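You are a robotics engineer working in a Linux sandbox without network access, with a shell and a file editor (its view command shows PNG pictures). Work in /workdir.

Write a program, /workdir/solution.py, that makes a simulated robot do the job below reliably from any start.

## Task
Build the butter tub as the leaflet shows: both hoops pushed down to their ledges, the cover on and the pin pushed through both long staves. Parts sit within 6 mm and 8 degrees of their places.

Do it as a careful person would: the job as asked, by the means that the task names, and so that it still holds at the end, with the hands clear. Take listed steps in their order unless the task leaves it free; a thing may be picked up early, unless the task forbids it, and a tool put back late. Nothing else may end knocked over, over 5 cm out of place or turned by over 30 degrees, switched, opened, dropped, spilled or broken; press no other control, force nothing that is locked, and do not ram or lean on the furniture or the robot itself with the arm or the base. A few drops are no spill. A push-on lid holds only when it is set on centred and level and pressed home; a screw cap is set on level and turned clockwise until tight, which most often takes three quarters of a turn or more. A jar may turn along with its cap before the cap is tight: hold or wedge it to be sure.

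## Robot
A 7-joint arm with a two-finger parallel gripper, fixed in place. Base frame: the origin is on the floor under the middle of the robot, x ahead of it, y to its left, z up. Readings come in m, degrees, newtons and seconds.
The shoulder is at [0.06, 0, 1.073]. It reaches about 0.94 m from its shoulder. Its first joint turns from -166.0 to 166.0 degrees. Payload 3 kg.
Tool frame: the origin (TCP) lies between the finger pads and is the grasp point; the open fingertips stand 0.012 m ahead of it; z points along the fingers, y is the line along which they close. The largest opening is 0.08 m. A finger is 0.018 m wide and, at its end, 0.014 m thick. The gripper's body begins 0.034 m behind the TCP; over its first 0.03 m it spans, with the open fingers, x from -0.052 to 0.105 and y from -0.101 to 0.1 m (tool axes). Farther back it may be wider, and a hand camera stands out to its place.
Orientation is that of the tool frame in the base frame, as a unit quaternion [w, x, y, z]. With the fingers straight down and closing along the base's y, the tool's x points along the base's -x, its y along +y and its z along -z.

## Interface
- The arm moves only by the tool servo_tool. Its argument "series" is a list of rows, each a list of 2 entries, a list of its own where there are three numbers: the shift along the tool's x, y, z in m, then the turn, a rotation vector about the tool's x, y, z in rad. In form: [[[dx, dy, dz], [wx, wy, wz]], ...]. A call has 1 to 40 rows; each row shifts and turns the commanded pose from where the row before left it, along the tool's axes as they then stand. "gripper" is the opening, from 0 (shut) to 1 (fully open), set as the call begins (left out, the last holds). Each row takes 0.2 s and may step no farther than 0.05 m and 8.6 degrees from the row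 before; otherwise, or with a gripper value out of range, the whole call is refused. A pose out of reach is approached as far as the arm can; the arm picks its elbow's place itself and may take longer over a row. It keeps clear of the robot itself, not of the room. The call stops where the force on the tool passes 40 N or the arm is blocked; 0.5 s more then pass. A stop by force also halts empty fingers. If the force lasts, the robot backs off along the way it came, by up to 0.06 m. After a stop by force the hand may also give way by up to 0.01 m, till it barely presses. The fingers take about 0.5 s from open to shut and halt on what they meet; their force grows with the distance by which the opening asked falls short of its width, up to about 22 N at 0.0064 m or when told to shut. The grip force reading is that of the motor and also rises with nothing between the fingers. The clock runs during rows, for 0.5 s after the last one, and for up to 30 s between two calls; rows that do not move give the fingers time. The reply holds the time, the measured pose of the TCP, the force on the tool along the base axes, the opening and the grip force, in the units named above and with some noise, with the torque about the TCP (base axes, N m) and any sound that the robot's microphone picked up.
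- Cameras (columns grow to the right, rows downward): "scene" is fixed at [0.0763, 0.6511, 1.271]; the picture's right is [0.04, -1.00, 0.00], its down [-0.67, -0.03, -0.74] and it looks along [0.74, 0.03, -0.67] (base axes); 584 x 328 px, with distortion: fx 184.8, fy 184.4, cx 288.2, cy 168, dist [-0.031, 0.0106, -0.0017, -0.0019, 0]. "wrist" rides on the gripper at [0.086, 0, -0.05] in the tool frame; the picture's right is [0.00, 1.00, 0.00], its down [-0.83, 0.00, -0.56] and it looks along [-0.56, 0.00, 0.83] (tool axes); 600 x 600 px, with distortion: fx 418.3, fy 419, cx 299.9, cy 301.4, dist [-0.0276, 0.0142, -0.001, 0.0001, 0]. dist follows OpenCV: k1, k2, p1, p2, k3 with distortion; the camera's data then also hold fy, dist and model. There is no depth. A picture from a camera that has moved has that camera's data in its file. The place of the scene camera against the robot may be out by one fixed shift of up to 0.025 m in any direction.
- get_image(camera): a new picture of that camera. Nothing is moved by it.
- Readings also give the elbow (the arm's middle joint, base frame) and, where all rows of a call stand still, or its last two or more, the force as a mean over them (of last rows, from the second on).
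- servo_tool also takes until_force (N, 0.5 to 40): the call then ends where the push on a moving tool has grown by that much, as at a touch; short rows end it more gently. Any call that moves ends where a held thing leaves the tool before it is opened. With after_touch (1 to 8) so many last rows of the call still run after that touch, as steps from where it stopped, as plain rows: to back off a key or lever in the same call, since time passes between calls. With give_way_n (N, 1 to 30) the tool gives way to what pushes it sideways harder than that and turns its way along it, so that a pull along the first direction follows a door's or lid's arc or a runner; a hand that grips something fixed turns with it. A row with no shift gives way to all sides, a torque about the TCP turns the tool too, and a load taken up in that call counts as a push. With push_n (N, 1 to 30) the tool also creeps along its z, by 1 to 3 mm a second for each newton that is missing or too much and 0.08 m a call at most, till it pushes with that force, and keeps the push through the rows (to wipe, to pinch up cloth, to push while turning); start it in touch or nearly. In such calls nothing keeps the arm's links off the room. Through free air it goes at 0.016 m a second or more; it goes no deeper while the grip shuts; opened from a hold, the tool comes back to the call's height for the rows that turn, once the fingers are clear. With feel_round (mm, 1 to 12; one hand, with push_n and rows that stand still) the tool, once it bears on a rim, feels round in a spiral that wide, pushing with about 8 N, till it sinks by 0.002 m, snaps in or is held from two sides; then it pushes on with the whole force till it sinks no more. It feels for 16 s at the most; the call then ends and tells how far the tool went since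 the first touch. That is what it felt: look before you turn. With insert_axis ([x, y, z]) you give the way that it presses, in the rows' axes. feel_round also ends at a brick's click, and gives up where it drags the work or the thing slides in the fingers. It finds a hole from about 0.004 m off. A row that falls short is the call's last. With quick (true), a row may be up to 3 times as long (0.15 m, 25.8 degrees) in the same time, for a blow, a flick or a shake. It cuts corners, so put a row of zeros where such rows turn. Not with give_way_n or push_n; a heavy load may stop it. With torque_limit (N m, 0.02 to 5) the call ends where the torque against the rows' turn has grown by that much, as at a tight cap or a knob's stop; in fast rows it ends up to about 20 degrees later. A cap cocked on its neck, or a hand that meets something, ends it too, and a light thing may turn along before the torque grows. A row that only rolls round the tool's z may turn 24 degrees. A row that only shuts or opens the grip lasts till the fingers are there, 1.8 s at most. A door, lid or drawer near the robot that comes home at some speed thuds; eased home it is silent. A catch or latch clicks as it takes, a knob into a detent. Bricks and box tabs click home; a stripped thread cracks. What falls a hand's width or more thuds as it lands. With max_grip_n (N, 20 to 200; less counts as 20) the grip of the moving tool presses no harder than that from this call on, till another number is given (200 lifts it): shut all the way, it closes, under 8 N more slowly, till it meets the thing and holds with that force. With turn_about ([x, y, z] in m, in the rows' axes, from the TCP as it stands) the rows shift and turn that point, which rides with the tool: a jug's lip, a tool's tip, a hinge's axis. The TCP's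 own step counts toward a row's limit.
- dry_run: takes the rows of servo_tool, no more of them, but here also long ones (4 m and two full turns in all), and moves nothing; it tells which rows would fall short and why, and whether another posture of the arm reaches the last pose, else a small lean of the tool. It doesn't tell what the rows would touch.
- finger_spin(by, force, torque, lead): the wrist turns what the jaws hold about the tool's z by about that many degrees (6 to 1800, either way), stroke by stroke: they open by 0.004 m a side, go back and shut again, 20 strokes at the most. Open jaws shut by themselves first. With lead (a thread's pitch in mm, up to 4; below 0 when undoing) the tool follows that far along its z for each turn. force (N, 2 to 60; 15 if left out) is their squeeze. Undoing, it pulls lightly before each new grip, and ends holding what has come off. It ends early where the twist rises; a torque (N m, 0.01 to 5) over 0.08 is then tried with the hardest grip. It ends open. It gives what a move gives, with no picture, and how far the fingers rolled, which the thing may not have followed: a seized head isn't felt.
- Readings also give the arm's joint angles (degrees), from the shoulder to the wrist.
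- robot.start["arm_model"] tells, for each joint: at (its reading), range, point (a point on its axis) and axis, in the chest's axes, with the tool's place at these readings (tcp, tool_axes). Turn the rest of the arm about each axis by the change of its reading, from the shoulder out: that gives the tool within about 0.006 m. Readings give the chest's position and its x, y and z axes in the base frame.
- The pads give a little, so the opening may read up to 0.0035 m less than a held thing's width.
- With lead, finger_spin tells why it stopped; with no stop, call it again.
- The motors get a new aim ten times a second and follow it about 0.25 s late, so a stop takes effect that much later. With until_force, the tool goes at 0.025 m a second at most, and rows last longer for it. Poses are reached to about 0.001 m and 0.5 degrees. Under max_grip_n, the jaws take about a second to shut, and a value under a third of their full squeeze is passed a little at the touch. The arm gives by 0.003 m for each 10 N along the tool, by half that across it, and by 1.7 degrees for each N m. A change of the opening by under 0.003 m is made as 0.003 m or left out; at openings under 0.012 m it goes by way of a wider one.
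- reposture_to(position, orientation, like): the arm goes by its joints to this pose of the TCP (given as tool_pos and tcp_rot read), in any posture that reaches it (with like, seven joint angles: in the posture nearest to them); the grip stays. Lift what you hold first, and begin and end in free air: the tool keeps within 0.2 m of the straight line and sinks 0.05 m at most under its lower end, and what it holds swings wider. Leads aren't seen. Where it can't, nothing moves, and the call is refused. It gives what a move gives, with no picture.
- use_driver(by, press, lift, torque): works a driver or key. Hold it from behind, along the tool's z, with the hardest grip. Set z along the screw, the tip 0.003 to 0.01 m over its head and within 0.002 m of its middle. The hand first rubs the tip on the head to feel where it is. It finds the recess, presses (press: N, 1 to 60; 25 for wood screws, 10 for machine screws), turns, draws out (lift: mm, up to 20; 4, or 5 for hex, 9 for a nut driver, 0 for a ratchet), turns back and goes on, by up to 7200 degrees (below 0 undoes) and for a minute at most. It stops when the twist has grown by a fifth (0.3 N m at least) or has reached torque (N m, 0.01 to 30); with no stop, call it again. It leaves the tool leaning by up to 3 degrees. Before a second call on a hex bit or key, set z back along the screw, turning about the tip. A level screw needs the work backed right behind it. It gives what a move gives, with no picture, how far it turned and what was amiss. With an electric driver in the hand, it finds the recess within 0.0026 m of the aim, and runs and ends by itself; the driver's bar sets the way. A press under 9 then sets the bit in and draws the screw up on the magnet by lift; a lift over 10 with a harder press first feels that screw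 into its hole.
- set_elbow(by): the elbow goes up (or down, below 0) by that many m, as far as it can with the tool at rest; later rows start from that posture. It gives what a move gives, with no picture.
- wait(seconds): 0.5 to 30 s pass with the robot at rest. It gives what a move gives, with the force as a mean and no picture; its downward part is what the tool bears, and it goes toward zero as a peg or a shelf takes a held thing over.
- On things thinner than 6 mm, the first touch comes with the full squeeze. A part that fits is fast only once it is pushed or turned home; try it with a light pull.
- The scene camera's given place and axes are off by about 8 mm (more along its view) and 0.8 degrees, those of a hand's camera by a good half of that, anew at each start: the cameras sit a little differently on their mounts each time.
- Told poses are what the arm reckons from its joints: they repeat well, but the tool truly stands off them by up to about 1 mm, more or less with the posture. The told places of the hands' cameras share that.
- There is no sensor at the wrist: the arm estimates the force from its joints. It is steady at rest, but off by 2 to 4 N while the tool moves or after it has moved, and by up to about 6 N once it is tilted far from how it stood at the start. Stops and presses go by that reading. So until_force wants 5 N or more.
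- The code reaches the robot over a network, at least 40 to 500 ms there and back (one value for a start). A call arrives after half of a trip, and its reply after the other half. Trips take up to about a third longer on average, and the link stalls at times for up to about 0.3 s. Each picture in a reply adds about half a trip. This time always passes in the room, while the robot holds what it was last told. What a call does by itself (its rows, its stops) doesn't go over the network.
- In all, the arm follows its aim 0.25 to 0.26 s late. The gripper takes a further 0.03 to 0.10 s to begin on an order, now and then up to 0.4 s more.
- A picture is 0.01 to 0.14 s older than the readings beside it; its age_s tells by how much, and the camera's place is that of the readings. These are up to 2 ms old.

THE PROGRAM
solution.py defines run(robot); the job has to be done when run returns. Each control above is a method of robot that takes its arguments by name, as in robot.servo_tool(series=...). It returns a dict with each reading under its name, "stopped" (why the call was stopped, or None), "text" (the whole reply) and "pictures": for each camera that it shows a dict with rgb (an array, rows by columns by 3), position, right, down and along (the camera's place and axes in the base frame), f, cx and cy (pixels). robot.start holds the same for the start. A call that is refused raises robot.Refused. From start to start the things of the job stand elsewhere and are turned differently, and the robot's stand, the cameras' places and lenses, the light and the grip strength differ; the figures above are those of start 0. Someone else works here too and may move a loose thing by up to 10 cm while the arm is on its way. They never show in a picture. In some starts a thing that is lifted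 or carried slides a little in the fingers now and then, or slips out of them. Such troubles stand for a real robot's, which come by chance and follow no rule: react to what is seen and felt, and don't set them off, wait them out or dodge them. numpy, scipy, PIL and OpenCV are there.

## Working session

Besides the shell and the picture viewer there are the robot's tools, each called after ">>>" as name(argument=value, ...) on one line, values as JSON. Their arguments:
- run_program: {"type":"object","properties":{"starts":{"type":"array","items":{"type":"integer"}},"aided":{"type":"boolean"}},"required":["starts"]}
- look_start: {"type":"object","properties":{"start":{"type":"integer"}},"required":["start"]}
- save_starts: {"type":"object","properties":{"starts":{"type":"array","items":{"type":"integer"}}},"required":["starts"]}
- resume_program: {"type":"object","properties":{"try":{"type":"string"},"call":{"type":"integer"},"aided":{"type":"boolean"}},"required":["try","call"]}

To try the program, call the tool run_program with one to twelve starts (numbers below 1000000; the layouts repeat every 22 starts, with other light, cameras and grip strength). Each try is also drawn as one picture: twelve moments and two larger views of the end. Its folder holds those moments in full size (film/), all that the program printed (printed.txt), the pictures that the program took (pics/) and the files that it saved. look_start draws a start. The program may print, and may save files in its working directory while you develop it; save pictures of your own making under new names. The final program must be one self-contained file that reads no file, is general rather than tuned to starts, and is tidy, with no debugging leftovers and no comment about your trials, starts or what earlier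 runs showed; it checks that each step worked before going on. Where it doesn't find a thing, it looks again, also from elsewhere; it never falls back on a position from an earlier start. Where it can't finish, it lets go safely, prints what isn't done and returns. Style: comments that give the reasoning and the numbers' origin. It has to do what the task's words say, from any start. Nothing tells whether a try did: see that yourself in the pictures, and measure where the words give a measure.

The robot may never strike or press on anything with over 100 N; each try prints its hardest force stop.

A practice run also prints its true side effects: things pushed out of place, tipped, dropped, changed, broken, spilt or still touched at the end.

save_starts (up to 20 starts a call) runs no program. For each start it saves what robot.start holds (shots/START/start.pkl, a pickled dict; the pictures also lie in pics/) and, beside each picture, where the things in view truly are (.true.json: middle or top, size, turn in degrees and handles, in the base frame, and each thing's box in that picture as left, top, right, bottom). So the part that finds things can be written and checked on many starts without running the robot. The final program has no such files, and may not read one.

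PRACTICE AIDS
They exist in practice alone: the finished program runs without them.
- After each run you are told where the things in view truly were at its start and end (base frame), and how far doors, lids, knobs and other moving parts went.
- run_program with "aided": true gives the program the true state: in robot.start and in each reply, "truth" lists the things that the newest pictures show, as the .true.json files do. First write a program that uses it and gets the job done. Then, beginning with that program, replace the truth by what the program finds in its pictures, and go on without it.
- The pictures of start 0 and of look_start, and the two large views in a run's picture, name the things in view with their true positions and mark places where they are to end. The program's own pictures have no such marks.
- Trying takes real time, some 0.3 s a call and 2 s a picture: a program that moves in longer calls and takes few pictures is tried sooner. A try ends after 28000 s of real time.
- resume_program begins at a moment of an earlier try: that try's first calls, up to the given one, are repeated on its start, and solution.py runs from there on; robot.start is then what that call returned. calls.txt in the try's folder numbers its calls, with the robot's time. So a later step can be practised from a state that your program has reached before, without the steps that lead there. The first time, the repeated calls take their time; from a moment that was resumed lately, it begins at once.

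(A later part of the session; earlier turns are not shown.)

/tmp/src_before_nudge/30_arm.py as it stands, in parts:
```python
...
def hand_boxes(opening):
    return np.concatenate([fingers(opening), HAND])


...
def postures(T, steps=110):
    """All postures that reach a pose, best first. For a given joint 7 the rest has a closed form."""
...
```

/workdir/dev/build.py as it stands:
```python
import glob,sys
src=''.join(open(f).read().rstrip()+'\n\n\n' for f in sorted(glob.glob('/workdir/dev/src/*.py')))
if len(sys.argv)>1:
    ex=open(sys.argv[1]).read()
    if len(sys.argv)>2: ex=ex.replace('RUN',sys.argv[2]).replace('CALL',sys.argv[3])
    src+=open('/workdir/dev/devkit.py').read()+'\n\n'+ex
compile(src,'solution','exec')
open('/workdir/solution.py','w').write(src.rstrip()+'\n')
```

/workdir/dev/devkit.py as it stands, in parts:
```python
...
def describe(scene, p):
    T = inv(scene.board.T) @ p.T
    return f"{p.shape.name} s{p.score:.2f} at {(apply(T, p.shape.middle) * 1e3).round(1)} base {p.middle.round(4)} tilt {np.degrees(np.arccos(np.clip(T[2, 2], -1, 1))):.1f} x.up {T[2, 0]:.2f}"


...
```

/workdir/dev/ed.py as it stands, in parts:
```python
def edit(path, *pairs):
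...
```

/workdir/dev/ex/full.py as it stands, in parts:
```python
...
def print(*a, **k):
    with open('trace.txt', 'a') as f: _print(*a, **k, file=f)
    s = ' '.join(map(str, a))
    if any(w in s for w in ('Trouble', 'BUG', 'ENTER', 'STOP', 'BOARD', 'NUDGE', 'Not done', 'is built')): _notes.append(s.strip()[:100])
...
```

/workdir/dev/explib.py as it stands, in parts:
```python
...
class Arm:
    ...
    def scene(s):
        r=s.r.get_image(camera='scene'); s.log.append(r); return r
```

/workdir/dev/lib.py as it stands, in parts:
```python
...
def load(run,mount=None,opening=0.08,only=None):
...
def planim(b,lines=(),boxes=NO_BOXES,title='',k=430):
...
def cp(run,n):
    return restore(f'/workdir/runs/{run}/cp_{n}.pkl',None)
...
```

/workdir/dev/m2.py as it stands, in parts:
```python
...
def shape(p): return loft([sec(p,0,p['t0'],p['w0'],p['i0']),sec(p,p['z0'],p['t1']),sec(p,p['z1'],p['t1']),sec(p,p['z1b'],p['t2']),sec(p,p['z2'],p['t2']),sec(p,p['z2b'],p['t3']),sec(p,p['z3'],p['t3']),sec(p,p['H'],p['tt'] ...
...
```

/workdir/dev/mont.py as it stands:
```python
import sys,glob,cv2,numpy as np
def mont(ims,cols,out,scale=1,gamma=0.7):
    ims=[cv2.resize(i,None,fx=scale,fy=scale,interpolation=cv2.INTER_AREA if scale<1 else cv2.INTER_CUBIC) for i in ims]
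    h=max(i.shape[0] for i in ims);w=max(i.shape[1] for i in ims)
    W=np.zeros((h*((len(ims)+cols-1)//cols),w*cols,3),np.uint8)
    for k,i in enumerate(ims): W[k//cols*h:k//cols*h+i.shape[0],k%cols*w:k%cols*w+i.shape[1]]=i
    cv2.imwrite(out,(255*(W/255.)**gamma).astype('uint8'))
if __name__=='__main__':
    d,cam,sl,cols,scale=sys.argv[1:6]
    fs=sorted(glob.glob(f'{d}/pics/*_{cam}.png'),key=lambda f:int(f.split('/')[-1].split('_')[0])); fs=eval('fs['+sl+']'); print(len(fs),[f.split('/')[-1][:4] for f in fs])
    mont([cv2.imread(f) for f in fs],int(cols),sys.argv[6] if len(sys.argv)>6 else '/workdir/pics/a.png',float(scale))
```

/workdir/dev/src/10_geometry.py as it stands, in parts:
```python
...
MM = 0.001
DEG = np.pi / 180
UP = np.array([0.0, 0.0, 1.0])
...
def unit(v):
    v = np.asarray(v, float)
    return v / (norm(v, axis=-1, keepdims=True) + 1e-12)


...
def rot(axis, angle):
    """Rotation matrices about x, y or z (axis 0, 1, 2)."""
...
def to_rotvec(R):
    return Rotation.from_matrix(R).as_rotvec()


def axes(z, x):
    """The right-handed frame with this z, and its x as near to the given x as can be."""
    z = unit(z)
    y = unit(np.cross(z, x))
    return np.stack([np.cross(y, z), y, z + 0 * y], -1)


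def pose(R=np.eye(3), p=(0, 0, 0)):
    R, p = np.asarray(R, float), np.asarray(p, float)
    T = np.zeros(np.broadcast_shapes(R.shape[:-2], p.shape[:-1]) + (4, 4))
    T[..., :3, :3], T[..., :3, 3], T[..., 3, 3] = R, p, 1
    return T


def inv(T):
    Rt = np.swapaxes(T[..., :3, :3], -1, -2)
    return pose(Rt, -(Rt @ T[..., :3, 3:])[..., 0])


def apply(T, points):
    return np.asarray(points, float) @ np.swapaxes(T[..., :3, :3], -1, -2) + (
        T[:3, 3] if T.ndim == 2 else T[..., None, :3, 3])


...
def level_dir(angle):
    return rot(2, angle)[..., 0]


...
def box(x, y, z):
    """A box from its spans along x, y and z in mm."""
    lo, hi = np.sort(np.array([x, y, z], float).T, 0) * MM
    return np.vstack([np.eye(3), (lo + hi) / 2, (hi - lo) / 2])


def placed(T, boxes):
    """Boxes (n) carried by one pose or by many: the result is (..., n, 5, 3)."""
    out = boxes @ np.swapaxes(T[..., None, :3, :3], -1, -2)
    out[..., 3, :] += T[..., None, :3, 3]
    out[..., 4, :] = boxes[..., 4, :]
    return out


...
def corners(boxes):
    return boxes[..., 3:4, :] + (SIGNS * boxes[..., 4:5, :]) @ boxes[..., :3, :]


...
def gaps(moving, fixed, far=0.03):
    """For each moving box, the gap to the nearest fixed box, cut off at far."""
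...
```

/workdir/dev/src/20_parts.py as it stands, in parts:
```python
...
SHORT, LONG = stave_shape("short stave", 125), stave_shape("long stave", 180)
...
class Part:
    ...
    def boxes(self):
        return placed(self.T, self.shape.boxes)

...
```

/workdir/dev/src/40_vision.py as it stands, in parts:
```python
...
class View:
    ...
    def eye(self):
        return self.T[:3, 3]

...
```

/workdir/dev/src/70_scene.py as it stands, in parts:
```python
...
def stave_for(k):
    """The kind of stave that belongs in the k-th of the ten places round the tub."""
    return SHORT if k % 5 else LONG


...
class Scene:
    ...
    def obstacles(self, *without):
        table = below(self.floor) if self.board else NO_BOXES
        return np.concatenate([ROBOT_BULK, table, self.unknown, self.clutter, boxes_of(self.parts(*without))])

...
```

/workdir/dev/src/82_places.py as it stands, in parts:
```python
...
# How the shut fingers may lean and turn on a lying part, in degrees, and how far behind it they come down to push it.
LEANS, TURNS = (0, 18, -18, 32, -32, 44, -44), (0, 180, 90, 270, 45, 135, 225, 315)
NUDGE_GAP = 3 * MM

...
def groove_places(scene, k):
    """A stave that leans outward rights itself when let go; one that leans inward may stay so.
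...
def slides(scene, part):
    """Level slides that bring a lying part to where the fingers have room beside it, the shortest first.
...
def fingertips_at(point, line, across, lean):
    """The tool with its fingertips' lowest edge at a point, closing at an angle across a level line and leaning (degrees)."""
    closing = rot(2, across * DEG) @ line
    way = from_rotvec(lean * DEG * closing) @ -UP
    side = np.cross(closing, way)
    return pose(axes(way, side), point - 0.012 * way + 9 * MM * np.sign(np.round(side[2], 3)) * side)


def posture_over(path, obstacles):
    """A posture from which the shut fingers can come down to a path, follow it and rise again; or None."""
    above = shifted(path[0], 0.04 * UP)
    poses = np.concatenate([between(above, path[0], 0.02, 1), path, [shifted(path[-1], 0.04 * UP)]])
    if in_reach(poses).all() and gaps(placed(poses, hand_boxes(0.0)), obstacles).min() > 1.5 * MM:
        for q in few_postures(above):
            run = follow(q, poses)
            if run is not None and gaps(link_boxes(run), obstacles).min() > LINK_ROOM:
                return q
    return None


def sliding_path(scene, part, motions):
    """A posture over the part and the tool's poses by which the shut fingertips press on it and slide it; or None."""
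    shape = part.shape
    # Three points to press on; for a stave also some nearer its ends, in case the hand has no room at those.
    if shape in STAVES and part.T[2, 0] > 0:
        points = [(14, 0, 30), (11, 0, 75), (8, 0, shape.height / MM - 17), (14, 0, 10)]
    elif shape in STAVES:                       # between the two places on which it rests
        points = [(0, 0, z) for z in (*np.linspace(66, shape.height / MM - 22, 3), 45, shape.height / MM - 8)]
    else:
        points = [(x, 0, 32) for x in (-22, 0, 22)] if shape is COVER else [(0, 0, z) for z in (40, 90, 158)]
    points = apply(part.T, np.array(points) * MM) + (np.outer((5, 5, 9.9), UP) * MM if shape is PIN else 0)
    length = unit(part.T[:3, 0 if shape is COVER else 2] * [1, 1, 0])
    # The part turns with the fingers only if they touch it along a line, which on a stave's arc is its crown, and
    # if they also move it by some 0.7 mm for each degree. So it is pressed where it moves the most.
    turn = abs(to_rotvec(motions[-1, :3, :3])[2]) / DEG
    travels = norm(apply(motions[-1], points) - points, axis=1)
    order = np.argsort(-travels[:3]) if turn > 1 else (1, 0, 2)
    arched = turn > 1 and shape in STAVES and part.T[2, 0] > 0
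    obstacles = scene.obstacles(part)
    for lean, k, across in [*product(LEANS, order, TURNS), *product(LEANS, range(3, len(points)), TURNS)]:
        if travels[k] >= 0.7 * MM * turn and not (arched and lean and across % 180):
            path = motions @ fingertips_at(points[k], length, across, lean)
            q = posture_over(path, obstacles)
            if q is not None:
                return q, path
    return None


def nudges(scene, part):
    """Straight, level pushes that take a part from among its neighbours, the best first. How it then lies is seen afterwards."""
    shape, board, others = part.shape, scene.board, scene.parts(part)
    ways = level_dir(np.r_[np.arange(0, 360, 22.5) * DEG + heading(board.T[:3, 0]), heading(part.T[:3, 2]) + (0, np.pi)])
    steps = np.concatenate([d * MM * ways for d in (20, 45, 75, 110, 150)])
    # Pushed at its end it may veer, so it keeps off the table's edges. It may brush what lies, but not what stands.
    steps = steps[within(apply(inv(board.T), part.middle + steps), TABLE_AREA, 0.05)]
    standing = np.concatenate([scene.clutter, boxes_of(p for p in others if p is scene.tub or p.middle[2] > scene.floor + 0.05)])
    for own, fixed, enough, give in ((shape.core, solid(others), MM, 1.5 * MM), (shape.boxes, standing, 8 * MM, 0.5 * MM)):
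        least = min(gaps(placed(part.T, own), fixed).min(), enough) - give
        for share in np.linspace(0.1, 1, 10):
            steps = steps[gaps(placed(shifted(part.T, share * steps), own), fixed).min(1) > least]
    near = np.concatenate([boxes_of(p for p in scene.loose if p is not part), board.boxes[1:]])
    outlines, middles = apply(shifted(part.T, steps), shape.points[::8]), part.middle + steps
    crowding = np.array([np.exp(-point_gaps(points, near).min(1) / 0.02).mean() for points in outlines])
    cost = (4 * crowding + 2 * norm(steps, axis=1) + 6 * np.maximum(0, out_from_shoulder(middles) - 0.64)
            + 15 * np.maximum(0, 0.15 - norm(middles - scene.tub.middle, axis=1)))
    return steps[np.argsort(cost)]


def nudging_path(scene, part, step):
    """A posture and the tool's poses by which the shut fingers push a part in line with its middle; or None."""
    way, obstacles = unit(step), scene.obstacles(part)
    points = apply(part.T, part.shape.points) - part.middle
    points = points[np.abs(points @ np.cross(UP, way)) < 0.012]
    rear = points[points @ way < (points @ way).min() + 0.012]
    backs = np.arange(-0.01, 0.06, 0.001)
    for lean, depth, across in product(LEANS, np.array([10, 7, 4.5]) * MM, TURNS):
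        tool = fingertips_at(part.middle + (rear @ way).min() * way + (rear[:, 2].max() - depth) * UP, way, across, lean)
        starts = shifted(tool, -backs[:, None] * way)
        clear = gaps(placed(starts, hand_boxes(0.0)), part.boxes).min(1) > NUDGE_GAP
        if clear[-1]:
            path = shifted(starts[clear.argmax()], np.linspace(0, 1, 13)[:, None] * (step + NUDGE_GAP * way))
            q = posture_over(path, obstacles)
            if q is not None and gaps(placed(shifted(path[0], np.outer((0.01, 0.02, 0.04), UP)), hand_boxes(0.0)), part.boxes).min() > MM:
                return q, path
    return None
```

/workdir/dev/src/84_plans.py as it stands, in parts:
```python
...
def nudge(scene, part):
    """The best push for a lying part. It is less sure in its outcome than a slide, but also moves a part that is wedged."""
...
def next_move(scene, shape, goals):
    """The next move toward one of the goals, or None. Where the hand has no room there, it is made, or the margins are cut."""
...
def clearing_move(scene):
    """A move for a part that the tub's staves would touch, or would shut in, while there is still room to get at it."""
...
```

```bash
cd /workdir/dev; sed -n 335,370p src/50_finding.py; cat > t4.py <<'EOF'
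from lib import *
run='048_start279'
def newcore(s):
    b=s.leaflet.shape.boxes[0]; lo,hi=(b[3]-b[4])/MM,(b[3]+b[4])/MM
    s.leaflet.shape.core=np.array([box((lo[0]+28,hi[0]-28),(lo[1]+13,lo[1]+45),(lo[2]+20,lo[2]+300))])
j=cp(run,774); s=j.scene; newcore(s); s.strays=s.strays[:0]
for p in s.loose: print(describe(s,p))
print((apply(inv(s.board.T),corners(s.leaflet.boxes)[0])*1e3).round())
print('board', s.board.T.round(3), 'tub', apply(inv(s.board.T),s.tub.T[:3,3]))
part=[p for p in s.loose if p.shape is SHORT][0]
obst=s.obstacles(part)
cv2.imwrite('/workdir/pics/a.png',planim(s.board,boxes=np.concatenate([obst,part.boxes]),k=800))
# any direction of the tool, any point
length=unit(part.T[:3,2]*[1,1,0])
res=[]
for z in (10,30,75,108):
  pt=apply(part.T,np.array((14 if z<50 else 9,0,z))*MM) if part.T[2,0]>0 else apply(part.T,np.array((0,0,z))*MM)
  for az in range(0,360,15):
    for tilt in (0,10,18,25,32,38,44,52,60):
      way=-UP*np.cos(tilt*DEG)+np.sin(tilt*DEG)*(s.board.T[:3,:3]@level_dir(az*DEG))
      for roll in range(0,360,15):
        R=axes(way,s.board.T[:3,0])@rot(2,roll*DEG)
        T=pose(R,pt-0.012*way+0.003*UP)
        g=gaps(placed(T,hand_boxes(0.0)),obst).min()
        if g>0: res.append((round(g*1e3,1),z,az,tilt,roll,len(postures(T))))
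res.sort(reverse=True); print(len(res)); print(res[:60])
EOF
python t4.py
```

```text
        if abs(facing) > 0.55:
            x = (facing > 0) * np.where(z < 53, 14, np.where(z < 96, 11, 8))
            points = apply(stave.T, np.c_[x.ravel(), y.ravel(), z.ravel()] * MM)
            u = view.pixels(points[view.shows(points) & ~hidden(view.eye, points, cover)])
            busy += list(view.lookup(view.edges, u)[:, 3])
    return np.mean(busy) if len(busy) >= 20 else 0.0


def find_leaflet(lines, board):
    """The leaflet's stand as a part with one box: its page is the sloping plane that holds the most line length."""
    floor = board.T[2, 3] - BOARD_THICKNESS
    lines = lines[(apply(inv(board.T), lines.mean(1))[:, 1] > 0.12) & (lines[..., 2].mean(1) > floor + 0.015)]
    length = norm(lines[:, 1] - lines[:, 0], axis=1)
    best, most = None, 0.5
    for yaw in np.arange(-40, 41, 1.0) * DEG:
        for slope in np.arange(14, 47, 2.0) * DEG:
            R = board.T[:3, :3] @ rot(2, yaw) @ rot(0, -slope)
            depth = lines @ R[:, 1]
            on = np.abs(depth[:, 0] - depth[:, 1]) < 4 * MM
            near = np.abs(depth[on, 0] - depth[on, :1]) < 3 * MM
            if on.any() and (near @ length[on]).max() > most:
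                most = (near @ length[on]).max()
                best = R, lines[on][near[(near @ length[on]).argmax()]].reshape(-1, 3) @ R
    if best is None:
        return None
    R, on = best
    # An A3 page, 420 by 297 mm: what has not been seen of its width may lie on either side.
    left, right = on[:, 0].min() / MM, on[:, 0].max() / MM
    depth = np.median(on[:, 1])
    foot = (floor - R[2, 1] * depth) / R[2, 2] / MM
    page = box((min(left, right - 420) - 8, max(right, left + 420) + 8), (depth / MM - 5, depth / MM + 150), (foot - 20, foot + 310))
    core = box((left + 20, right - 20), (depth / MM + 8, depth / MM + 40), (foot, foot + 280))
    return Part(Shape("leaflet", [outline(rectangle((0, 10), (0, 10)), 0)], [page], [core]), pose(R))


def settle(guess, views, others):
light hoop s0.78 at [174.7  25.4   8.5] base [0.6643 0.2902 0.7381] tilt 0.1 x.up 0.00
dark hoop s0.77 at [ 329.8 -152.1    8.9] base [0.6485 0.055  0.7385] tilt 0.2 x.up -0.00
cover s0.80 at [441.3  27.2  13.7] base [0.8541 0.1029 0.7433] tilt 9.9 x.up 0.15
pin s0.75 at [ -14.7 -159.4   16.9] base [0.3997 0.2935 0.7465] tilt 89.9 x.up -1.00
short stave s0.89 at [ 1.6 96.8  6.7] base [0.5924 0.463  0.7363] tilt 89.9 x.up 1.00
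[[ -10.  144.  -24.]
 [ -24.  309.  261.]
 [ -21.  278. -102.]
 [ -35.  443.  184.]
 [ 426.  181.  -24.]
 [ 413.  346.  261.]
 [ 415.  315. -102.]
 [ 401.  480.  184.]]
board [[ 0.707  0.707 -0.     0.523]
 [-0.707  0.707 -0.     0.396]
 [ 0.     0.     1.     0.73 ]
 [ 0.     0.     0.     1.   ]] tub [0.001  0.0004 0.    ]
212
[(np.float64(12.6), 10, 285, 25, 255, 8), (np.float64(11.8), 10, 270, 32, 270, 0), (np.float64(11.6), 10, 315, 25, 240, 6), (np.float64(11.6), 10, 300, 25, 255, 10), (np.float64(11.5), 10, 285, 32, 255, 0), (np.float64(10.5), 30, 300, 32, 255, 0), (np.float64(10.5), 10, 300, 32, 255, 0), (np.float64(10.4), 10, 315, 25, 255, 11), (np.float64(10.3), 10, 285, 32, 270, 0), (np.float64(10.3), 10, 270, 25, 255, 0), (np.float64(10.0), 10, 345, 32, 210, 3), (np.float64(9.5), 10, 285, 25, 270, 9), (np.float64(9.4), 10, 345, 44, 15, 12), (np.float64(9.1), 30, 315, 32, 255, 8), (np.float64(9.1), 30, 300, 32, 270, 0), (np.float64(9.1), 10, 330, 32, 240, 7), (np.float64(9.1), 10, 330, 25, 240, 8), (np.float64(9.1), 10, 315, 32, 255, 9), (np.float64(9.1), 10, 300, 25, 270, 12), (np.float64(9.0), 10, 300, 32, 270, 0), (np.float64(8.9), 10, 330, 44, 30, 0), (np.float64(8.9), 10, 285, 32, 105, 0), (np.float64(8.9), 10, 255, 32, 255, 0), (np.float64(8.7), 30, 285, 25, 255, 6), (np.float64(8.5), 30, 300, 25, 255, 9), (np.float64(8.3), 10, 330, 38, 15, 11), (np.float64(8.2), 30, 315, 32, 270, 9), (np.float64(8.2), 10, 315, 32, 270, 10), (np.float64(8.1), 10, 330, 32, 255, 12), (np.float64(8.1), 10, 330, 25, 270, 16), (np.float64(8.1), 10, 300, 32, 105, 0), (np.float64(8.0), 10, 345, 32, 195, 8), (np.float64(7.9), 10, 345, 52, 15, 11), (np.float64(7.8), 10, 315, 32, 285, 9), (np.float64(7.8), 10, 315, 32, 105, 9), (np.float64(7.7), 30, 330, 32, 255, 13), (np.float64(7.7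), 10, 300, 32, 285, 0), (np.float64(7.7), 10, 285, 38, 105, 0), (np.float64(7.6), 10, 330, 32, 195, 8), (np.float64(7.6), 10, 330, 32, 15, 14), (np.float64(7.6), 10, 300, 25, 240, 5), (np.float64(7.6), 10, 270, 25, 270, 0), (np.float64(7.4), 10, 315, 25, 270, 14), (np.float64(7.2), 10, 330, 52, 30, 0), (np.float64(7.0), 30, 300, 38, 270, 0), (np.float64(7.0), 10, 315, 38, 195, 0), (np.float64(7.0), 10, 315, 38, 15, 0), (np.float64(7.0), 10, 300, 38, 270, 0), (np.float64(6.9), 30, 330, 32, 240, 8), (np.float64(6.9), 30, 285, 32, 255, 0), (np.float64(6.9), 10, 330, 44, 15, 0), (np.float64(6.8), 30, 330, 38, 240, 5), (np.float64(6.8), 10, 330, 38, 240, 5), (np.float64(6.8), 10, 300, 38, 285, 0), (np.float64(6.8), 10, 300, 38, 105, 0), (np.float64(6.7), 30, 285, 38, 120, 0), (np.float64(6.7), 30, 270, 25, 255, 0), (np.float64(6.7), 10, 285, 38, 120, 0), (np.float64(6.6), 30, 315, 38, 255, 0), (np.float64(6.6), 10, 315, 38, 255, 0)]
```

```bash
cd /workdir/dev; cat > e1.py <<'EOF'
from ed import edit
edit('src/82_places.py',
("LEANS, TURNS = (0, 18, -18, 32, -32, 44, -44), (0, 180, 90, 270, 45, 135, 225, 315)\n",
 "LEANS, TURNS = (0, 18, -18, 25, -25, 32, -32, 44, -44), sorted(range(0, 360, 15), key=lambda a: (a % 45 > 0, a % 90, a % 180))\n"),
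("def posture_over(path, obstacles):",
'''def with_room(tools, motion, obstacles):
    """Those of the tool's poses at which the shut hand has room both before and after a motion."""
    tools = np.reshape(tools, (-1, 4, 4))
    for T in (np.eye(4), motion):
        tools = tools[gaps(placed(T @ tools, hand_boxes(0.0)), obstacles, 2 * MM).min(1) > 1.5 * MM]
    return tools


def posture_over(path, obstacles):'''),
(("    for lean, k, across in [*product(LEANS, order, TURNS)","def nudges("),
'''    tools = [fingertips_at(points[k], length, across, lean)
             for lean, k, across in [*product(LEANS, order, TURNS), *product(LEANS, range(3, len(points)), TURNS)]
             if travels[k] >= 0.7 * MM * turn and not (arched and lean and across % 180)]
    for tool in with_room(tools, motions[-1], obstacles):
        q = posture_over(motions @ tool, obstacles)
        if q is not None:
            return q, motions @ tool
    return None


'''),
('''    for lean, depth, across in product(LEANS, np.array([10, 7, 4.5]) * MM, TURNS):
        tool = fingertips_at(part.middle + (rear @ way).min() * way + (rear[:, 2].max() - depth) * UP, way, across, lean)
''','''    tools = [fingertips_at(part.middle + (rear @ way).min() * way + (rear[:, 2].max() - depth * MM) * UP, way, across, lean)
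             for lean, depth, across in product(LEANS, (10, 7, 4.5), TURNS)]
    for tool in with_room(tools, pose(p=step), obstacles):
'''),
)
EOF
python e1.py; cat ed.py; sed -n '/^def with_room/,/^def nudges/p' src/82_places.py
cat > t4.py <<'EOF'
from lib import *
run='048_start279'
def newcore(s):
    b=s.leaflet.shape.boxes[0]; lo,hi=(b[3]-b[4])/MM,(b[3]+b[4])/MM
    s.leaflet.shape.core=np.array([box((lo[0]+28,hi[0]-28),(lo[1]+13,lo[1]+45),(lo[2]+20,lo[2]+300))])
j=cp(run,774); s=j.scene; newcore(s); s.strays=s.strays[:0]
part=[p for p in s.loose if p.shape is SHORT][0]
t=time.time(); L=list(slides(s,part)); print(len(L),time.time()-t)
for motions,end,sinks in L[:12]:
    t=time.time()
    print((apply(inv(s.board.T),apply(end,SHORT.middle))*1e3).round(),round(to_rotvec(motions[-1,:3,:3])[2]/DEG),sinks,bool(sliding_path(s,part,motions)),time.time()-t)
t=time.time();print(len(nudges(s,part)), nudge(s,part),time.time()-t)
EOF
python t4.py
```

```text
def edit(path, *pairs):
    s=open('/workdir/dev/'+path).read()
    for old,new in pairs:
        if isinstance(old,tuple):
            i=s.index(old[0]); j=s.index(old[1],i) if old[1] else len(s); s=s[:i]+new+s[j:]
        else:
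            assert old in s,(path,old); s=s.replace(old,new)
    open('/workdir/dev/'+path,'w').write(s)
def with_room(tools, motion, obstacles):
    """Those of the tool's poses at which the shut hand has room both before and after a motion."""
    tools = np.reshape(tools, (-1, 4, 4))
    for T in (np.eye(4), motion):
        tools = tools[gaps(placed(T @ tools, hand_boxes(0.0)), obstacles, 2 * MM).min(1) > 1.5 * MM]
    return tools


def posture_over(path, obstacles):
    """A posture from which the shut fingers can come down to a path, follow it and rise again; or None."""
    above = shifted(path[0], 0.04 * UP)
    poses = np.concatenate([between(above, path[0], 0.02, 1), path, [shifted(path[-1], 0.04 * UP)]])
    if in_reach(poses).all() and gaps(placed(poses, hand_boxes(0.0)), obstacles).min() > 1.5 * MM:
        for q in few_postures(above):
            run = follow(q, poses)
            if run is not None and gaps(link_boxes(run), obstacles).min() > LINK_ROOM:
                return q
    return None


def sliding_path(scene, part, motions):
    """A posture over the part and the tool's poses by which the shut fingertips press on it and slide it; or None."""
    shape = part.shape
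    # Three points to press on; for a stave also some nearer its ends, in case the hand has no room at those.
    if shape in STAVES and part.T[2, 0] > 0:
        points = [(14, 0, 30), (11, 0, 75), (8, 0, shape.height / MM - 17), (14, 0, 10)]
    elif shape in STAVES:                       # between the two places on which it rests
        points = [(0, 0, z) for z in (*np.linspace(66, shape.height / MM - 22, 3), 45, shape.height / MM - 8)]
    else:
        points = [(x, 0, 32) for x in (-22, 0, 22)] if shape is COVER else [(0, 0, z) for z in (40, 90, 158)]
    points = apply(part.T, np.array(points) * MM) + (np.outer((5, 5, 9.9), UP) * MM if shape is PIN else 0)
    length = unit(part.T[:3, 0 if shape is COVER else 2] * [1, 1, 0])
    # The part turns with the fingers only if they touch it along a line, which on a stave's arc is its crown, and
    # if they also move it by some 0.7 mm for each degree. So it is pressed where it moves the most.
    turn = abs(to_rotvec(motions[-1, :3, :3])[2]) / DEG
    travels = norm(apply(motions[-1], points) - points, axis=1)
    order = np.argsort(-travels[:3]) if turn > 1 else (1, 0, 2)
    arched = turn > 1 and shape in STAVES and part.T[2, 0] > 0
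    obstacles = scene.obstacles(part)
    tools = [fingertips_at(points[k], length, across, lean)
             for lean, k, across in [*product(LEANS, order, TURNS), *product(LEANS, range(3, len(points)), TURNS)]
             if travels[k] >= 0.7 * MM * turn and not (arched and lean and across % 180)]
    for tool in with_room(tools, motions[-1], obstacles):
        q = posture_over(motions @ tool, obstacles)
        if q is not None:
            return q, motions @ tool
    return None


def nudges(scene, part):
143 0.18567872047424316
[-78.  89.   7.] 0 False True 0.18620991706848145
[-80. 178.  -3.] 10 True False 0.03180694580078125
[-113.   85.    7.] 22 False False 0.02874302864074707
[-80. 178.  -3.] 22 True False 0.028219938278198242
[-80. 178.  -3.] -22 True False 0.02808690071105957
[-113.   85.    7.] -10 False False 0.02924489974975586
[-80. 178.  -3.] 10 True False 0.029071331024169922
[-80. 178.  -3.] 38 True False 0.030412673950195312
[-113.   85.    7.] 0 False True 0.1774604320526123
[-94. 161.  -3.] 0 True False 0.17138433456420898
[-113.   85.    7.] 22 False False 0.03279685974121094
[-113.   85.    7.] -22 False False 0.030610084533691406
33 None 3.2640345096588135
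```

```bash
cd /workdir/dev; cat > t4.py <<'EOF'
from lib import *
run='048_start279'
def newcore(s):
    b=s.leaflet.shape.boxes[0]; lo,hi=(b[3]-b[4])/MM,(b[3]+b[4])/MM
    s.leaflet.shape.core=np.array([box((lo[0]+28,hi[0]-28),(lo[1]+13,lo[1]+45),(lo[2]+20,lo[2]+300))])
j=cp(run,774); s=j.scene; newcore(s); s.strays=s.strays[:0]
def nxt(scene):
    empty = [k for k in (0, 5, 1, 4, 2, 3, 6, 9, 7, 8) if k not in scene.built]
    print('empty',empty)
    shape = stave_for(empty[0])
    goals = [place for k in (empty[:1] if shape is SHORT else empty) if stave_for(k) is shape for place in groove_places(scene, k)]
    t=time.time()
    m = clearing_move(scene) or next_move(scene, shape, goals)
    print(time.time()-t, m and (describe(s,m.part),m.step,m.motions is not None,(apply(inv(s.board.T),apply(m.end,m.part.shape.middle))*1e3).round()))
    return m
m=nxt(s)
if m: m.part.T=m.end; m=nxt(s)
# the other stave, leaning on the leaflet's corner, with the tub built
j=cp(run,774); s=j.scene; newcore(s); s.strays=s.strays[:0]
part=[p for p in s.loose if p.shape is SHORT][0]; part.T=pickle.load(open('/tmp/fs.pkl','rb')); print(describe(s,part))
m=nxt(s)
if m: m.part.T=m.end; m=nxt(s)
EOF
python t4.py; cat /tmp/pinreg.txt | grep -vc OK; wc -l /tmp/pinreg.txt
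```

```text
empty [7, 8]
31.852060794830322 ('short stave s0.89 at [ 1.6 96.8  6.7] base [0.5924 0.463  0.7363] tilt 89.9 x.up 1.00', None, True, array([-78.,  89.,   7.]))
empty [7, 8]
1.2777094841003418 ('short stave s0.89 at [-78.   88.7   7. ] base [0.5304 0.5136 0.7366] tilt 90.0 x.up 1.00', None, False, array([ 190., -150.,    7.]))
short stave s0.89 at [  6.8 159.8   8.2] base [0.6406 0.504  0.7378] tilt 89.9 x.up 0.58
empty [7, 8]
23.152772426605225 None
0
21 /tmp/pinreg.txt
```

```bash
cd /workdir/dev; python build.py ex/full.py; cat ex/full.py; cat log.sh
```

```text
_run = run
_print = print
_notes = []
def print(*a, **k):
    with open('trace.txt', 'a') as f: _print(*a, **k, file=f)
    s = ' '.join(map(str, a))
    if any(w in s for w in ('Trouble', 'BUG', 'ENTER', 'STOP', 'BOARD', 'NUDGE', 'Not done', 'is built')): _notes.append(s.strip()[:100])
def run(robot):
    robot = Counted(robot); trace(robot)
    _run(robot)
    _print('\n'.join(_notes[-14:]))
#!/bin/bash
# log.sh RUN [pattern]
f=/workdir/runs/$1/trace.txt; [ -f $f ] || f=/workdir/runs/$1/printed.txt
grep -v '^checkpoint' $f | sed 's/stopped in row.*changed.*/touch/' | cut -c1-${W:-140} | grep -E "${2:-.}"
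```

>>> run_program(starts=[280,281,282,283,284,285,299,301], aided=true)

```text
start 280: the program ran to its end; ended at 1684 s after 1085 calls; force stops 1, the hardest at 40 N; side effects: none; picture: runs/049_start280/film.png
truly, at the start (base frame, m): long stave middle [0.205, 0.741, 0.735], turned 92.0 degrees; short stave middle [0.162, 0.563, 0.751], turned -150.0 degrees; short stave middle [0.295, 0.506, 0.757], turned -135.0 degrees; short stave middle [0.405, 0.286, 0.736], turned 91.0 degrees; short stave middle [0.346, 0.446, 0.792], turned 102.0 degrees; long stave middle [0.014, 0.623, 0.733], turned -51.0 degrees; short stave middle [0.3, 0.764, 0.741], turned -12.0 degrees; short stave middle [0.031, 0.585, 0.735], turned -63.0 degrees; short stave middle [0.018, 0.667, 0.734], turned 122.0 degrees; short stave middle [0.315, 0.679, 0.736], turned -139.0 degrees; light hoop middle [0.594, 0.29, 0.738], turned -45.0 degrees; dark hoop middle [0.561, 0.088, 0.738], turned 125.0 degrees; tub cover middle [0.759, 0.154, 0.746], turned 156.0 degrees; locking pin middle [0.33, 0.292, 0.747], turned -45.0 degrees; tub bottom middle [0.452, 0.396, 0.744], turned -45.0 degrees; stave board middle [0.417, 0.361, 0.736], turned -45.0 degrees
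truly, at the end (base frame, m): long stave middle [0.496, 0.353, 0.825], turned -45.0 degrees; short stave middle [0.392, 0.406, 0.797], turned 171.0 degrees; short stave middle [0.442, 0.457, 0.797], turned 99.0 degrees; long stave middle [0.409, 0.44, 0.825], turned 135.0 degrees; short stave middle [0.424, 0.342, 0.797], turned -117.0 degrees; short stave middle [0.398, 0.368, 0.797], turned -152.0 degrees; light hoop middle [0.452, 0.397, 0.797], turned -29.0 degrees; dark hoop middle [0.452, 0.398, 0.84], turned 142.0 degrees; tub cover middle [0.453, 0.396, 0.869], turned -45.0 degrees; locking pin middle [0.456, 0.392, 0.892], turned -45.0 degrees; tub bottom middle [0.452, 0.396, 0.744], turned -45.0 degrees; stave board middle [0.417, 0.361, 0.736], turned -45.0 degrees; butter tub leaflet middle [0.755, 0.498, 0.853], turned -33.0 degrees
[236 t360 c65] Trouble: the short stave was not where it had been seen
[274 t424 c73] STOP servo_tool [-3.1  1.6  0.1] stopped in row 12: the force on the tool passed its 
The tub is built.

start 281: the program ran to its end; ended at 2133 s after 1218 calls; force stops 0; side effects: none; picture: runs/049_start281/film.png
truly, at the start (base frame, m): long stave middle [0.166, 0.539, 0.774], turned 116.0 degrees; short stave middle [0.295, 0.379, 0.759], turned -128.0 degrees; short stave middle [0.171, 0.69, 0.73], turned -30.0 degrees; short stave middle [0.229, 0.489, 0.755], turned 45.0 degrees; short stave middle [0.329, 0.72, 0.727], turned 134.0 degrees; long stave middle [0.231, 0.742, 0.735], turned 135.0 degrees; short stave middle [0.383, 0.397, 0.736], turned 94.0 degrees; short stave middle [0.059, 0.587, 0.728], turned -35.0 degrees; short stave middle [0.131, 0.533, 0.759], turned 44.0 degrees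; short stave middle [0.327, 0.624, 0.737], turned 149.0 degrees; light hoop middle [0.676, 0.273, 0.738], turned 44.0 degrees; dark hoop middle [0.564, 0.09, 0.738], turned -36.0 degrees; tub cover middle [0.788, 0.048, 0.746], turned 175.0 degrees; locking pin middle [0.428, 0.227, 0.738], turned 127.0 degrees; stave board middle [0.452, 0.325, 0.736], turned -45.0 degrees; tub bottom middle [0.488, 0.361, 0.744], turned -45.0 degrees
truly, at the end (base frame, m): long stave middle [0.532, 0.318, 0.825], turned -44.0 degrees; short stave middle [0.478, 0.421, 0.797], turned 99.0 degrees; short stave middle [0.427, 0.37, 0.797], turned 171.0 degrees; short stave middle [0.461, 0.306, 0.797], turned -117.0 degrees; long stave middle [0.444, 0.404, 0.825], turned 135.0 degrees; short stave middle [0.516, 0.415, 0.797], turned 63.0 degrees; short stave middle [0.434, 0.332, 0.797], turned -153.0 degrees; light hoop middle [0.489, 0.361, 0.797], turned 105.0 degrees; dark hoop middle [0.488, 0.362, 0.84], turned 41.0 degrees; tub cover middle [0.488, 0.361, 0.869], turned -44.0 degrees; locking pin middle [0.491, 0.358, 0.892], turned -45.0 degrees; tub bottom middle [0.488, 0.36, 0.744], turned -45.0 degrees; stave board middle [0.452, 0.325, 0.736], turned -45.0 degrees
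[283 t496 c68] STOP servo_tool [-1.2  2.   0.2] stopped in row 4: the held thing left the tool; the 
[310 t535 c71] Trouble: the short stave slipped out of the fingers
[728 t1274 c112] Trouble: the short stave was not where it had been seen
[750 t1309 c114] MOVE short stave (-367,150,-3) up [1.   0.01 0.  ] -> NUDGE (-325,133,-3) cinf
[1125 t1981 c137] STOP reposture_to [ 0.   0.1 -1.2] the held thing left the tool; the commanded pos
[1153 t2019 c147] Trouble: the pin slipped out of the fingers
The tub is built.

start 282: the program ran to its end; ended at 2024 s after 1330 calls; force stops 0; side effects: none; picture: runs/049_start282/film.png
truly, at the start (base frame, m): long stave middle [0.138, 0.756, 0.736], turned -121.0 degrees; short stave middle [0.413, 0.662, 0.747], turned -94.0 degrees; short stave middle [0.353, 0.773, 0.737], turned 125.0 degrees; short stave middle [0.445, 0.688, 0.736], turned 86.0 degrees; short stave middle [0.119, 0.69, 0.731], turned -58.0 degrees; long stave middle [0.207, 0.841, 0.733], turned 135.0 degrees; short stave middle [0.14, 0.8, 0.727], turned -105.0 degrees; short stave middle [0.307, 0.697, 0.759], turned -130.0 degrees; short stave middle [0.237, 0.655, 0.737], turned 135.0 degrees; short stave middle [0.362, 0.534, 0.736], turned 75.0 degrees; light hoop middle [0.665, 0.361, 0.738], turned -45.0 degrees; dark hoop middle [0.714, 0.105, 0.738], turned 44.0 degrees; tub cover middle [0.827, 0.213, 0.746], turned 59.0 degrees; locking pin middle [0.482, 0.341, 0.738], turned 133.0 degrees; stave board middle [0.488, 0.431, 0.736], turned -45.0 degrees
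truly, at the end (base frame, m): long stave middle [0.567, 0.424, 0.825], turned -45.0 degrees; short stave middle [0.533, 0.406, 0.797], turned -81.0 degrees; short stave middle [0.469, 0.439, 0.797], turned -153.0 degrees; short stave middle [0.463, 0.476, 0.797], turned 171.0 degrees; long stave middle [0.48, 0.51, 0.825], turned 135.0 degrees; short stave middle [0.513, 0.528, 0.797], turned 99.0 degrees; short stave middle [0.495, 0.412, 0.797], turned -117.0 degrees; light hoop middle [0.523, 0.468, 0.797], turned 135.0 degrees; dark hoop middle [0.524, 0.468, 0.84], turned 74.0 degrees; tub cover middle [0.524, 0.468, 0.869], turned 135.0 degrees; locking pin middle [0.526, 0.462, 0.892], turned -45.0 degrees; stave board middle [0.488, 0.432, 0.736], turned -45.0 degrees; tub bottom middle [0.523, 0.467, 0.744], turned -45.0 degrees
[242 t366 c69] Trouble: the long stave was not where it had been seen
[302 t459 c78] Trouble: the long stave slipped out of the fingers
[710 t1090 c118] Trouble: held as it is, the short stave cannot be put there
[710 t1090 c118] Trouble: held as it is, the short stave cannot be put there
[825 t1260 c129] Trouble: the short stave was not where it had been seen
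The tub is built.

start 283: the program ran to its end; ended at 2424 s after 1518 calls; force stops 0; side effects: none; picture: runs/049_start283/film.png
truly, at the start (base frame, m): long stave middle [0.186, 0.774, 0.734], turned -102.0 degrees; short stave middle [0.212, 0.445, 0.792], turned -47.0 degrees; short stave middle [0.154, 0.606, 0.746], turned 16.0 degrees; short stave middle [0.42, 0.234, 0.736], turned -169.0 degrees; short stave middle [0.192, 0.479, 0.758], turned -9.0 degrees; long stave middle [0.115, 0.632, 0.735], turned -164.0 degrees; short stave middle [0.335, 0.374, 0.736], turned -115.0 degrees; short stave middle [0.306, 0.684, 0.736], turned -161.0 degrees; short stave middle [0.236, 0.626, 0.759], turned -143.0 degrees; short stave middle [0.33, 0.502, 0.792], turned 105.0 degrees; light hoop middle [0.511, 0.288, 0.738], turned 51.0 degrees; dark hoop middle [0.614, 0.1, 0.738], turned 46.0 degrees; tub cover middle [0.73, 0.218, 0.746], turned -97.0 degrees; locking pin middle [0.295, 0.328, 0.747], turned -45.0 degrees; tub bottom middle [0.417, 0.432, 0.744], turned -46.0 degrees; stave board middle [0.382, 0.396, 0.736], turned -45.0 degrees
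truly, at the end (base frame, m): long stave middle [0.375, 0.477, 0.825], turned 134.0 degrees; short stave middle [0.357, 0.444, 0.797], turned 170.0 degrees; short stave middle [0.388, 0.378, 0.797], turned -119.0 degrees; short stave middle [0.447, 0.487, 0.797], turned 62.0 degrees; long stave middle [0.459, 0.388, 0.825], turned -47.0 degrees; short stave middle [0.362, 0.406, 0.797], turned -155.0 degrees; short stave middle [0.409, 0.493, 0.797], turned 98.0 degrees; light hoop middle [0.418, 0.434, 0.797], turned 98.0 degrees; dark hoop middle [0.418, 0.434, 0.84], turned 74.0 degrees; tub cover middle [0.418, 0.432, 0.869], turned 133.0 degrees; locking pin middle [0.42, 0.428, 0.892], turned -47.0 degrees; tub bottom middle [0.418, 0.433, 0.744], turned -46.0 degrees; stave board middle [0.382, 0.397, 0.736], turned -45.0 degrees
[265 t415 c81] MOVE long stave (-373,-61,5) up [-1.   -0.07 -0.05] -> NUDGE (-354,-69,5) cinf
[344 t533 c91] Trouble: the long stave was not where it had been seen
[679 t1096 c145] ENTER FAILED
BOARD moved [-0.2  0.6 -0. ] [ 0.  -0.  -0.2]
[1140 t1839 c191] Trouble: held as it is, the short stave cannot be put there
The tub is built.

start 284: the program ran to its end; ended at 2381 s after 1372 calls; force stops 0; side effects: none; picture: runs/049_start284/film.png
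truly, at the start (base frame, m): long stave middle [0.092, 0.757, 0.729], turned 2.0 degrees; short stave middle [0.363, 0.332, 0.792], turned -72.0 degrees; short stave middle [0.331, 0.426, 0.792], turned 119.0 degrees; short stave middle [0.185, 0.579, 0.792], turned -58.0 degrees; short stave middle [0.072, 0.649, 0.735], turned 135.0 degrees; long stave middle [-0.037, 0.55, 0.727], turned -134.0 degrees; short stave middle [0.154, 0.759, 0.734], turned 157.0 degrees; short stave middle [0.27, 0.678, 0.736], turned 88.0 degrees; short stave middle [0.255, 0.505, 0.737], turned 136.0 degrees; short stave middle [0.305, 0.378, 0.792], turned 79.0 degrees; light hoop middle [0.594, 0.29, 0.738], turned -45.0 degrees; dark hoop middle [0.67, 0.013, 0.738], turned 96.0 degrees; tub cover middle [0.803, 0.129, 0.745], turned -50.0 degrees; locking pin middle [0.33, 0.292, 0.747], turned -45.0 degrees; tub bottom middle [0.453, 0.396, 0.744], turned -45.0 degrees; stave board middle [0.417, 0.361, 0.736], turned -45.0 degrees
truly, at the end (base frame, m): long stave middle [0.497, 0.351, 0.825], turned -45.0 degrees; short stave middle [0.513, 0.386, 0.797], turned -9.0 degrees; short stave middle [0.443, 0.456, 0.797], turned 99.0 degrees; short stave middle [0.508, 0.423, 0.797], turned 27.0 degrees; short stave middle [0.481, 0.45, 0.797], turned 62.0 degrees; long stave middle [0.409, 0.438, 0.825], turned 135.0 degrees; short stave middle [0.247, 0.41, 0.792], turned 135.0 degrees; short stave middle [0.292, 0.679, 0.736], turned 88.0 degrees; short stave middle [0.552, 0.252, 0.737], turned -42.0 degrees; short stave middle [0.408, 0.4, 0.818], turned 15.0 degrees; light hoop middle [0.749, 0.173, 0.738], turned -107.0 degrees; dark hoop middle [0.463, 0.173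, 0.738], turned 52.0 degrees; tub cover middle [0.605, 0.031, 0.746], turned -75.0 degrees; locking pin middle [0.604, 0.316, 0.738], turned -75.0 degrees; tub bottom middle [0.452, 0.395, 0.744], turned -45.0 degrees; stave board middle [0.417, 0.361, 0.736], turned -45.0 degrees
[162 t247 c60] Trouble: the long stave slipped out of the fingers
[220 t345 c67] STOP servo_tool [-1.2  0.4 -2.7] stopped in row 6: the held thing left the tool; the 
[248 t378 c72] Trouble: the long stave slipped out of the fingers
[395 t615 c89] STOP reposture_to [ 1.5  2.  -1. ] the held thing left the tool; the commanded pose i
[420 t642 c94] Trouble: the short stave slipped out of the fingers
[637 t985 c117] ENTER FAILED
[644 t998 c118] ENTER FAILED
[649 t1008 c118] ENTER FAILED
[654 t1018 c119] ENTER FAILED
[658 t1027 c119] ENTER FAILED
[662 t1036 c120] ENTER FAILED
[662 t1036 c120] Trouble: the short stave does not go in
[1236 t2099 c364] Trouble: the short stave was not where it had been seen
Not done: the staves, putting the light hoop on, pushing the light hoop down, putting the dark hoop

start 285: the program ran to its end; ended at 1754 s after 1220 calls; force stops 0; side effects: none; picture: runs/049_start285/film.png
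truly, at the start (base frame, m): long stave middle [0.254, 0.633, 0.759], turned -42.0 degrees; short stave middle [0.428, 0.266, 0.736], turned -96.0 degrees; short stave middle [0.44, 0.611, 0.742], turned 54.0 degrees; short stave middle [0.461, 0.509, 0.736], turned 107.0 degrees; short stave middle [0.059, 0.566, 0.782], turned -75.0 degrees; long stave middle [0.404, 0.603, 0.734], turned -126.0 degrees; short stave middle [0.345, 0.385, 0.736], turned -123.0 degrees; short stave middle [0.412, 0.429, 0.792], turned 109.0 degrees; short stave middle [0.301, 0.498, 0.756], turned -135.0 degrees; short stave middle [0.206, 0.681, 0.736], turned -99.0 degrees; light hoop middle [0.555, 0.185, 0.738], turned 42.0 degrees; dark hoop middle [0.674, -0.043, 0.738], turned 69.0 degrees; tub cover middle [0.805, 0.119, 0.746], turned 154.0 degrees; locking pin middle [0.365, 0.257, 0.747], turned -45.0 degrees
truly, at the end (base frame, m): long stave middle [0.531, 0.318, 0.825], turned -45.0 degrees; short stave middle [0.433, 0.334, 0.797], turned -153.0 degrees; short stave middle [0.478, 0.422, 0.797], turned 99.0 degrees; long stave middle [0.445, 0.405, 0.825], turned 135.0 degrees; short stave middle [0.427, 0.371, 0.797], turned 171.0 degrees; short stave middle [0.516, 0.416, 0.797], turned 63.0 degrees; short stave middle [0.46, 0.307, 0.798], turned -117.0 degrees; light hoop middle [0.488, 0.363, 0.797], turned -66.0 degrees; dark hoop middle [0.488, 0.363, 0.84], turned -80.0 degrees; tub cover middle [0.488, 0.362, 0.869], turned -45.0 degrees; locking pin middle [0.492, 0.358, 0.892], turned -45.0 degrees; tub bottom middle [0.488, 0.361, 0.744], turned -45.0 degrees; stave board middle [0.452, 0.325, 0.736], turned -45.0 degrees; butter tub leaflet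 middle [0.801, 0.465, 0.853], turned -46.0 degrees
[341 t490 c77] Trouble: the long stave was not where it had been seen
[456 t662 c88] STOP reposture_to [ 2.8 -3.9  0.3] the held thing left the tool; the commanded pose i
[481 t689 c91] Trouble: the short stave slipped out of the fingers
[604 t871 c103] Trouble: seen closely, the short stave cannot be taken as planned
[701 t1011 c113] STOP servo_tool [-0.6 -1.  -0.3] stopped in row 4: the held thing left the tool; th
[729 t1047 c115] Trouble: the short stave slipped out of the fingers
[1085 t1587 c140] STOP servo_tool [ 1.1 -0.8 -0.5] stopped in row 2: the held thing left the tool; t
[1112 t1615 c142] Trouble: the cover slipped out of the fingers
The tub is built.

start 299: the program ran to its end; ended at 2016 s after 1146 calls; force stops 0; side effects: none; picture: runs/049_start299/film.png
truly, at the start (base frame, m): long stave middle [0.439, -0.161, 0.759], turned -45.0 degrees; short stave middle [0.366, -0.287, 0.792], turned -28.0 degrees; short stave middle [0.572, -0.311, 0.74], turned 10.0 degrees; short stave middle [0.322, -0.418, 0.765], turned 63.0 degrees; short stave middle [0.487, -0.347, 0.755], turned 122.0 degrees; long stave middle [0.518, -0.426, 0.737], turned -68.0 degrees; short stave middle [0.187, -0.434, 0.736], turned -9.0 degrees; short stave middle [0.508, -0.083, 0.782], turned -119.0 degrees; short stave middle [0.562, -0.14, 0.734], turned -143.0 degrees; short stave middle [0.633, -0.225, 0.737], turned 94.0 degrees; light hoop middle [0.187, -0.649, 0.738], turned -116.0 degrees; dark hoop middle [-0.008, -0.559, 0.738], turned 92.0 degrees; tub cover middle [0.02, -0.831, 0.746], turned -44.0 degrees; locking pin middle [0.186, -0.365, 0.747], turned -135.0 degrees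; tub bottom middle [0.29, -0.488, 0.744], turned -135.0 degrees; stave board middle [0.255, -0.453, 0.736], turned -135.0 degrees
truly, at the end (base frame, m): long stave middle [0.247, -0.531, 0.825], turned -135.0 degrees; short stave middle [0.235, -0.46, 0.797], turned 153.0 degrees; long stave middle [0.333, -0.444, 0.825], turned 45.0 degrees; short stave middle [0.229, -0.497, 0.797], turned -171.0 degrees; short stave middle [0.262, -0.433, 0.797], turned 117.0 degrees; short stave middle [0.299, -0.427, 0.797], turned 81.0 degrees; light hoop middle [0.291, -0.487, 0.798], turned 171.0 degrees; dark hoop middle [0.291, -0.487, 0.841], turned -161.0 degrees; tub cover middle [0.291, -0.488, 0.869], turned -135.0 degrees; locking pin middle [0.286, -0.491, 0.892], turned -135.0 degrees; tub bottom middle [0.29, -0.488, 0.744], turned -135.0 degrees; stave board middle [0.255, -0.453, 0.736], turned -135.0 degrees; butter tub leaflet middle [0.367, -0.777, 0.853], turned -131.0 degrees
[600 t1082 c98] STOP reposture_to [-7.1 -7.   0.5] the held thing left the tool; the commanded pose 
[626 t1116 c101] Trouble: the short stave slipped out of the fingers
[636 t1136 c103] Trouble: the short stave seems to have moved
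[666 t1178 c107] Trouble: the short stave was not where it had been seen
[1016 t1814 c133] Trouble: the tub has moved
[1068 t1893 c137] Trouble: the tub is not where it was
The tub is built.

start 301: the program ran to its end; ended at 2108 s after 1473 calls; force stops 1, the hardest at 40 N; side effects: none; picture: runs/049_start301/film.png
truly, at the start (base frame, m): long stave middle [0.268, 0.763, 0.731], turned -85.0 degrees; short stave middle [0.559, 0.182, 0.736], turned 51.0 degrees; short stave middle [0.149, 0.638, 0.735], turned 8.0 degrees; short stave middle [0.605, 0.456, 0.736], turned 5.0 degrees; short stave middle [0.5, 0.55, 0.736], turned 122.0 degrees; long stave middle [0.352, 0.462, 0.735], turned 12.0 degrees; short stave middle [0.25, 0.734, 0.741], turned 78.0 degrees; short stave middle [0.229, 0.544, 0.756], turned -126.0 degrees; short stave middle [0.129, 0.584, 0.755], turned 137.0 degrees; short stave middle [0.183, 0.58, 0.756], turned -36.0 degrees; light hoop middle [0.665, 0.29, 0.738], turned -45.0 degrees; dark hoop middle [0.649, 0.055, 0.738], turned 152.0 degrees; tub cover middle [0.855, 0.103, 0.744], turned 162.0 degrees; locking pin middle [0.401, 0.292, 0.747], turned -45.0 degrees
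truly, at the end (base frame, m): long stave middle [0.565, 0.353, 0.825], turned -45.0 degrees; short stave middle [0.55, 0.452, 0.798], turned 63.0 degrees; short stave middle [0.461, 0.407, 0.797], turned 171.0 degrees; long stave middle [0.479, 0.44, 0.825], turned 135.0 degrees; short stave middle [0.512, 0.458, 0.797], turned 99.0 degrees; short stave middle [0.494, 0.342, 0.797], turned -117.0 degrees; short stave middle [0.467, 0.369, 0.797], turned -153.0 degrees; light hoop middle [0.522, 0.397, 0.797], turned 103.0 degrees; dark hoop middle [0.522, 0.398, 0.84], turned -133.0 degrees; tub cover middle [0.522, 0.398, 0.869], turned -45.0 degrees; locking pin middle [0.524, 0.393, 0.892], turned -45.0 degrees; tub bottom middle [0.522, 0.397, 0.744], turned -45.0 degrees; stave board middle [0.488, 0.361, 0.736], turned -45.0 degrees; butter tub leaflet middle [0.858, 0.453, 0.853], turned -40.0 degrees
[182 t249 c64] Trouble: the short stave was not where it had been seen
[318 t454 c79] Trouble: held as it is, the short stave cannot be put there
[341 t490 c83] Trouble: seen closely, the short stave cannot be taken as planned
[374 t540 c88] Trouble: seen closely, the short stave cannot be taken as planned
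[726 t1064 c127] STOP servo_tool [-1.8  0.9 -0.2] stopped in row 13: the force on the tool passed it
[734 t1074 c127] STOP reposture_to [-7.5  2.4 -0.1] the held thing left the tool; the commanded pose
[759 t1100 c131] Trouble: the short stave slipped out of the fingers
[759 t1100 c132] MOVE short stave (-71,-105,15) up [ 0.87 -0.49  0.  ] -> NUDGE (-57,-91,15) cinf
[848 t1216 c140] Trouble: the short stave was not where it had been seen
[965 t1394 c155] STOP servo_tool [-2.8  0.8  0.3] stopped in row 7: the held thing left the tool; th
[993 t1424 c158] Trouble: the short stave slipped out of the fingers
[1098 t1570 c167] Trouble: the short stave has slid to the ends of the fingers
The tub is built.
```

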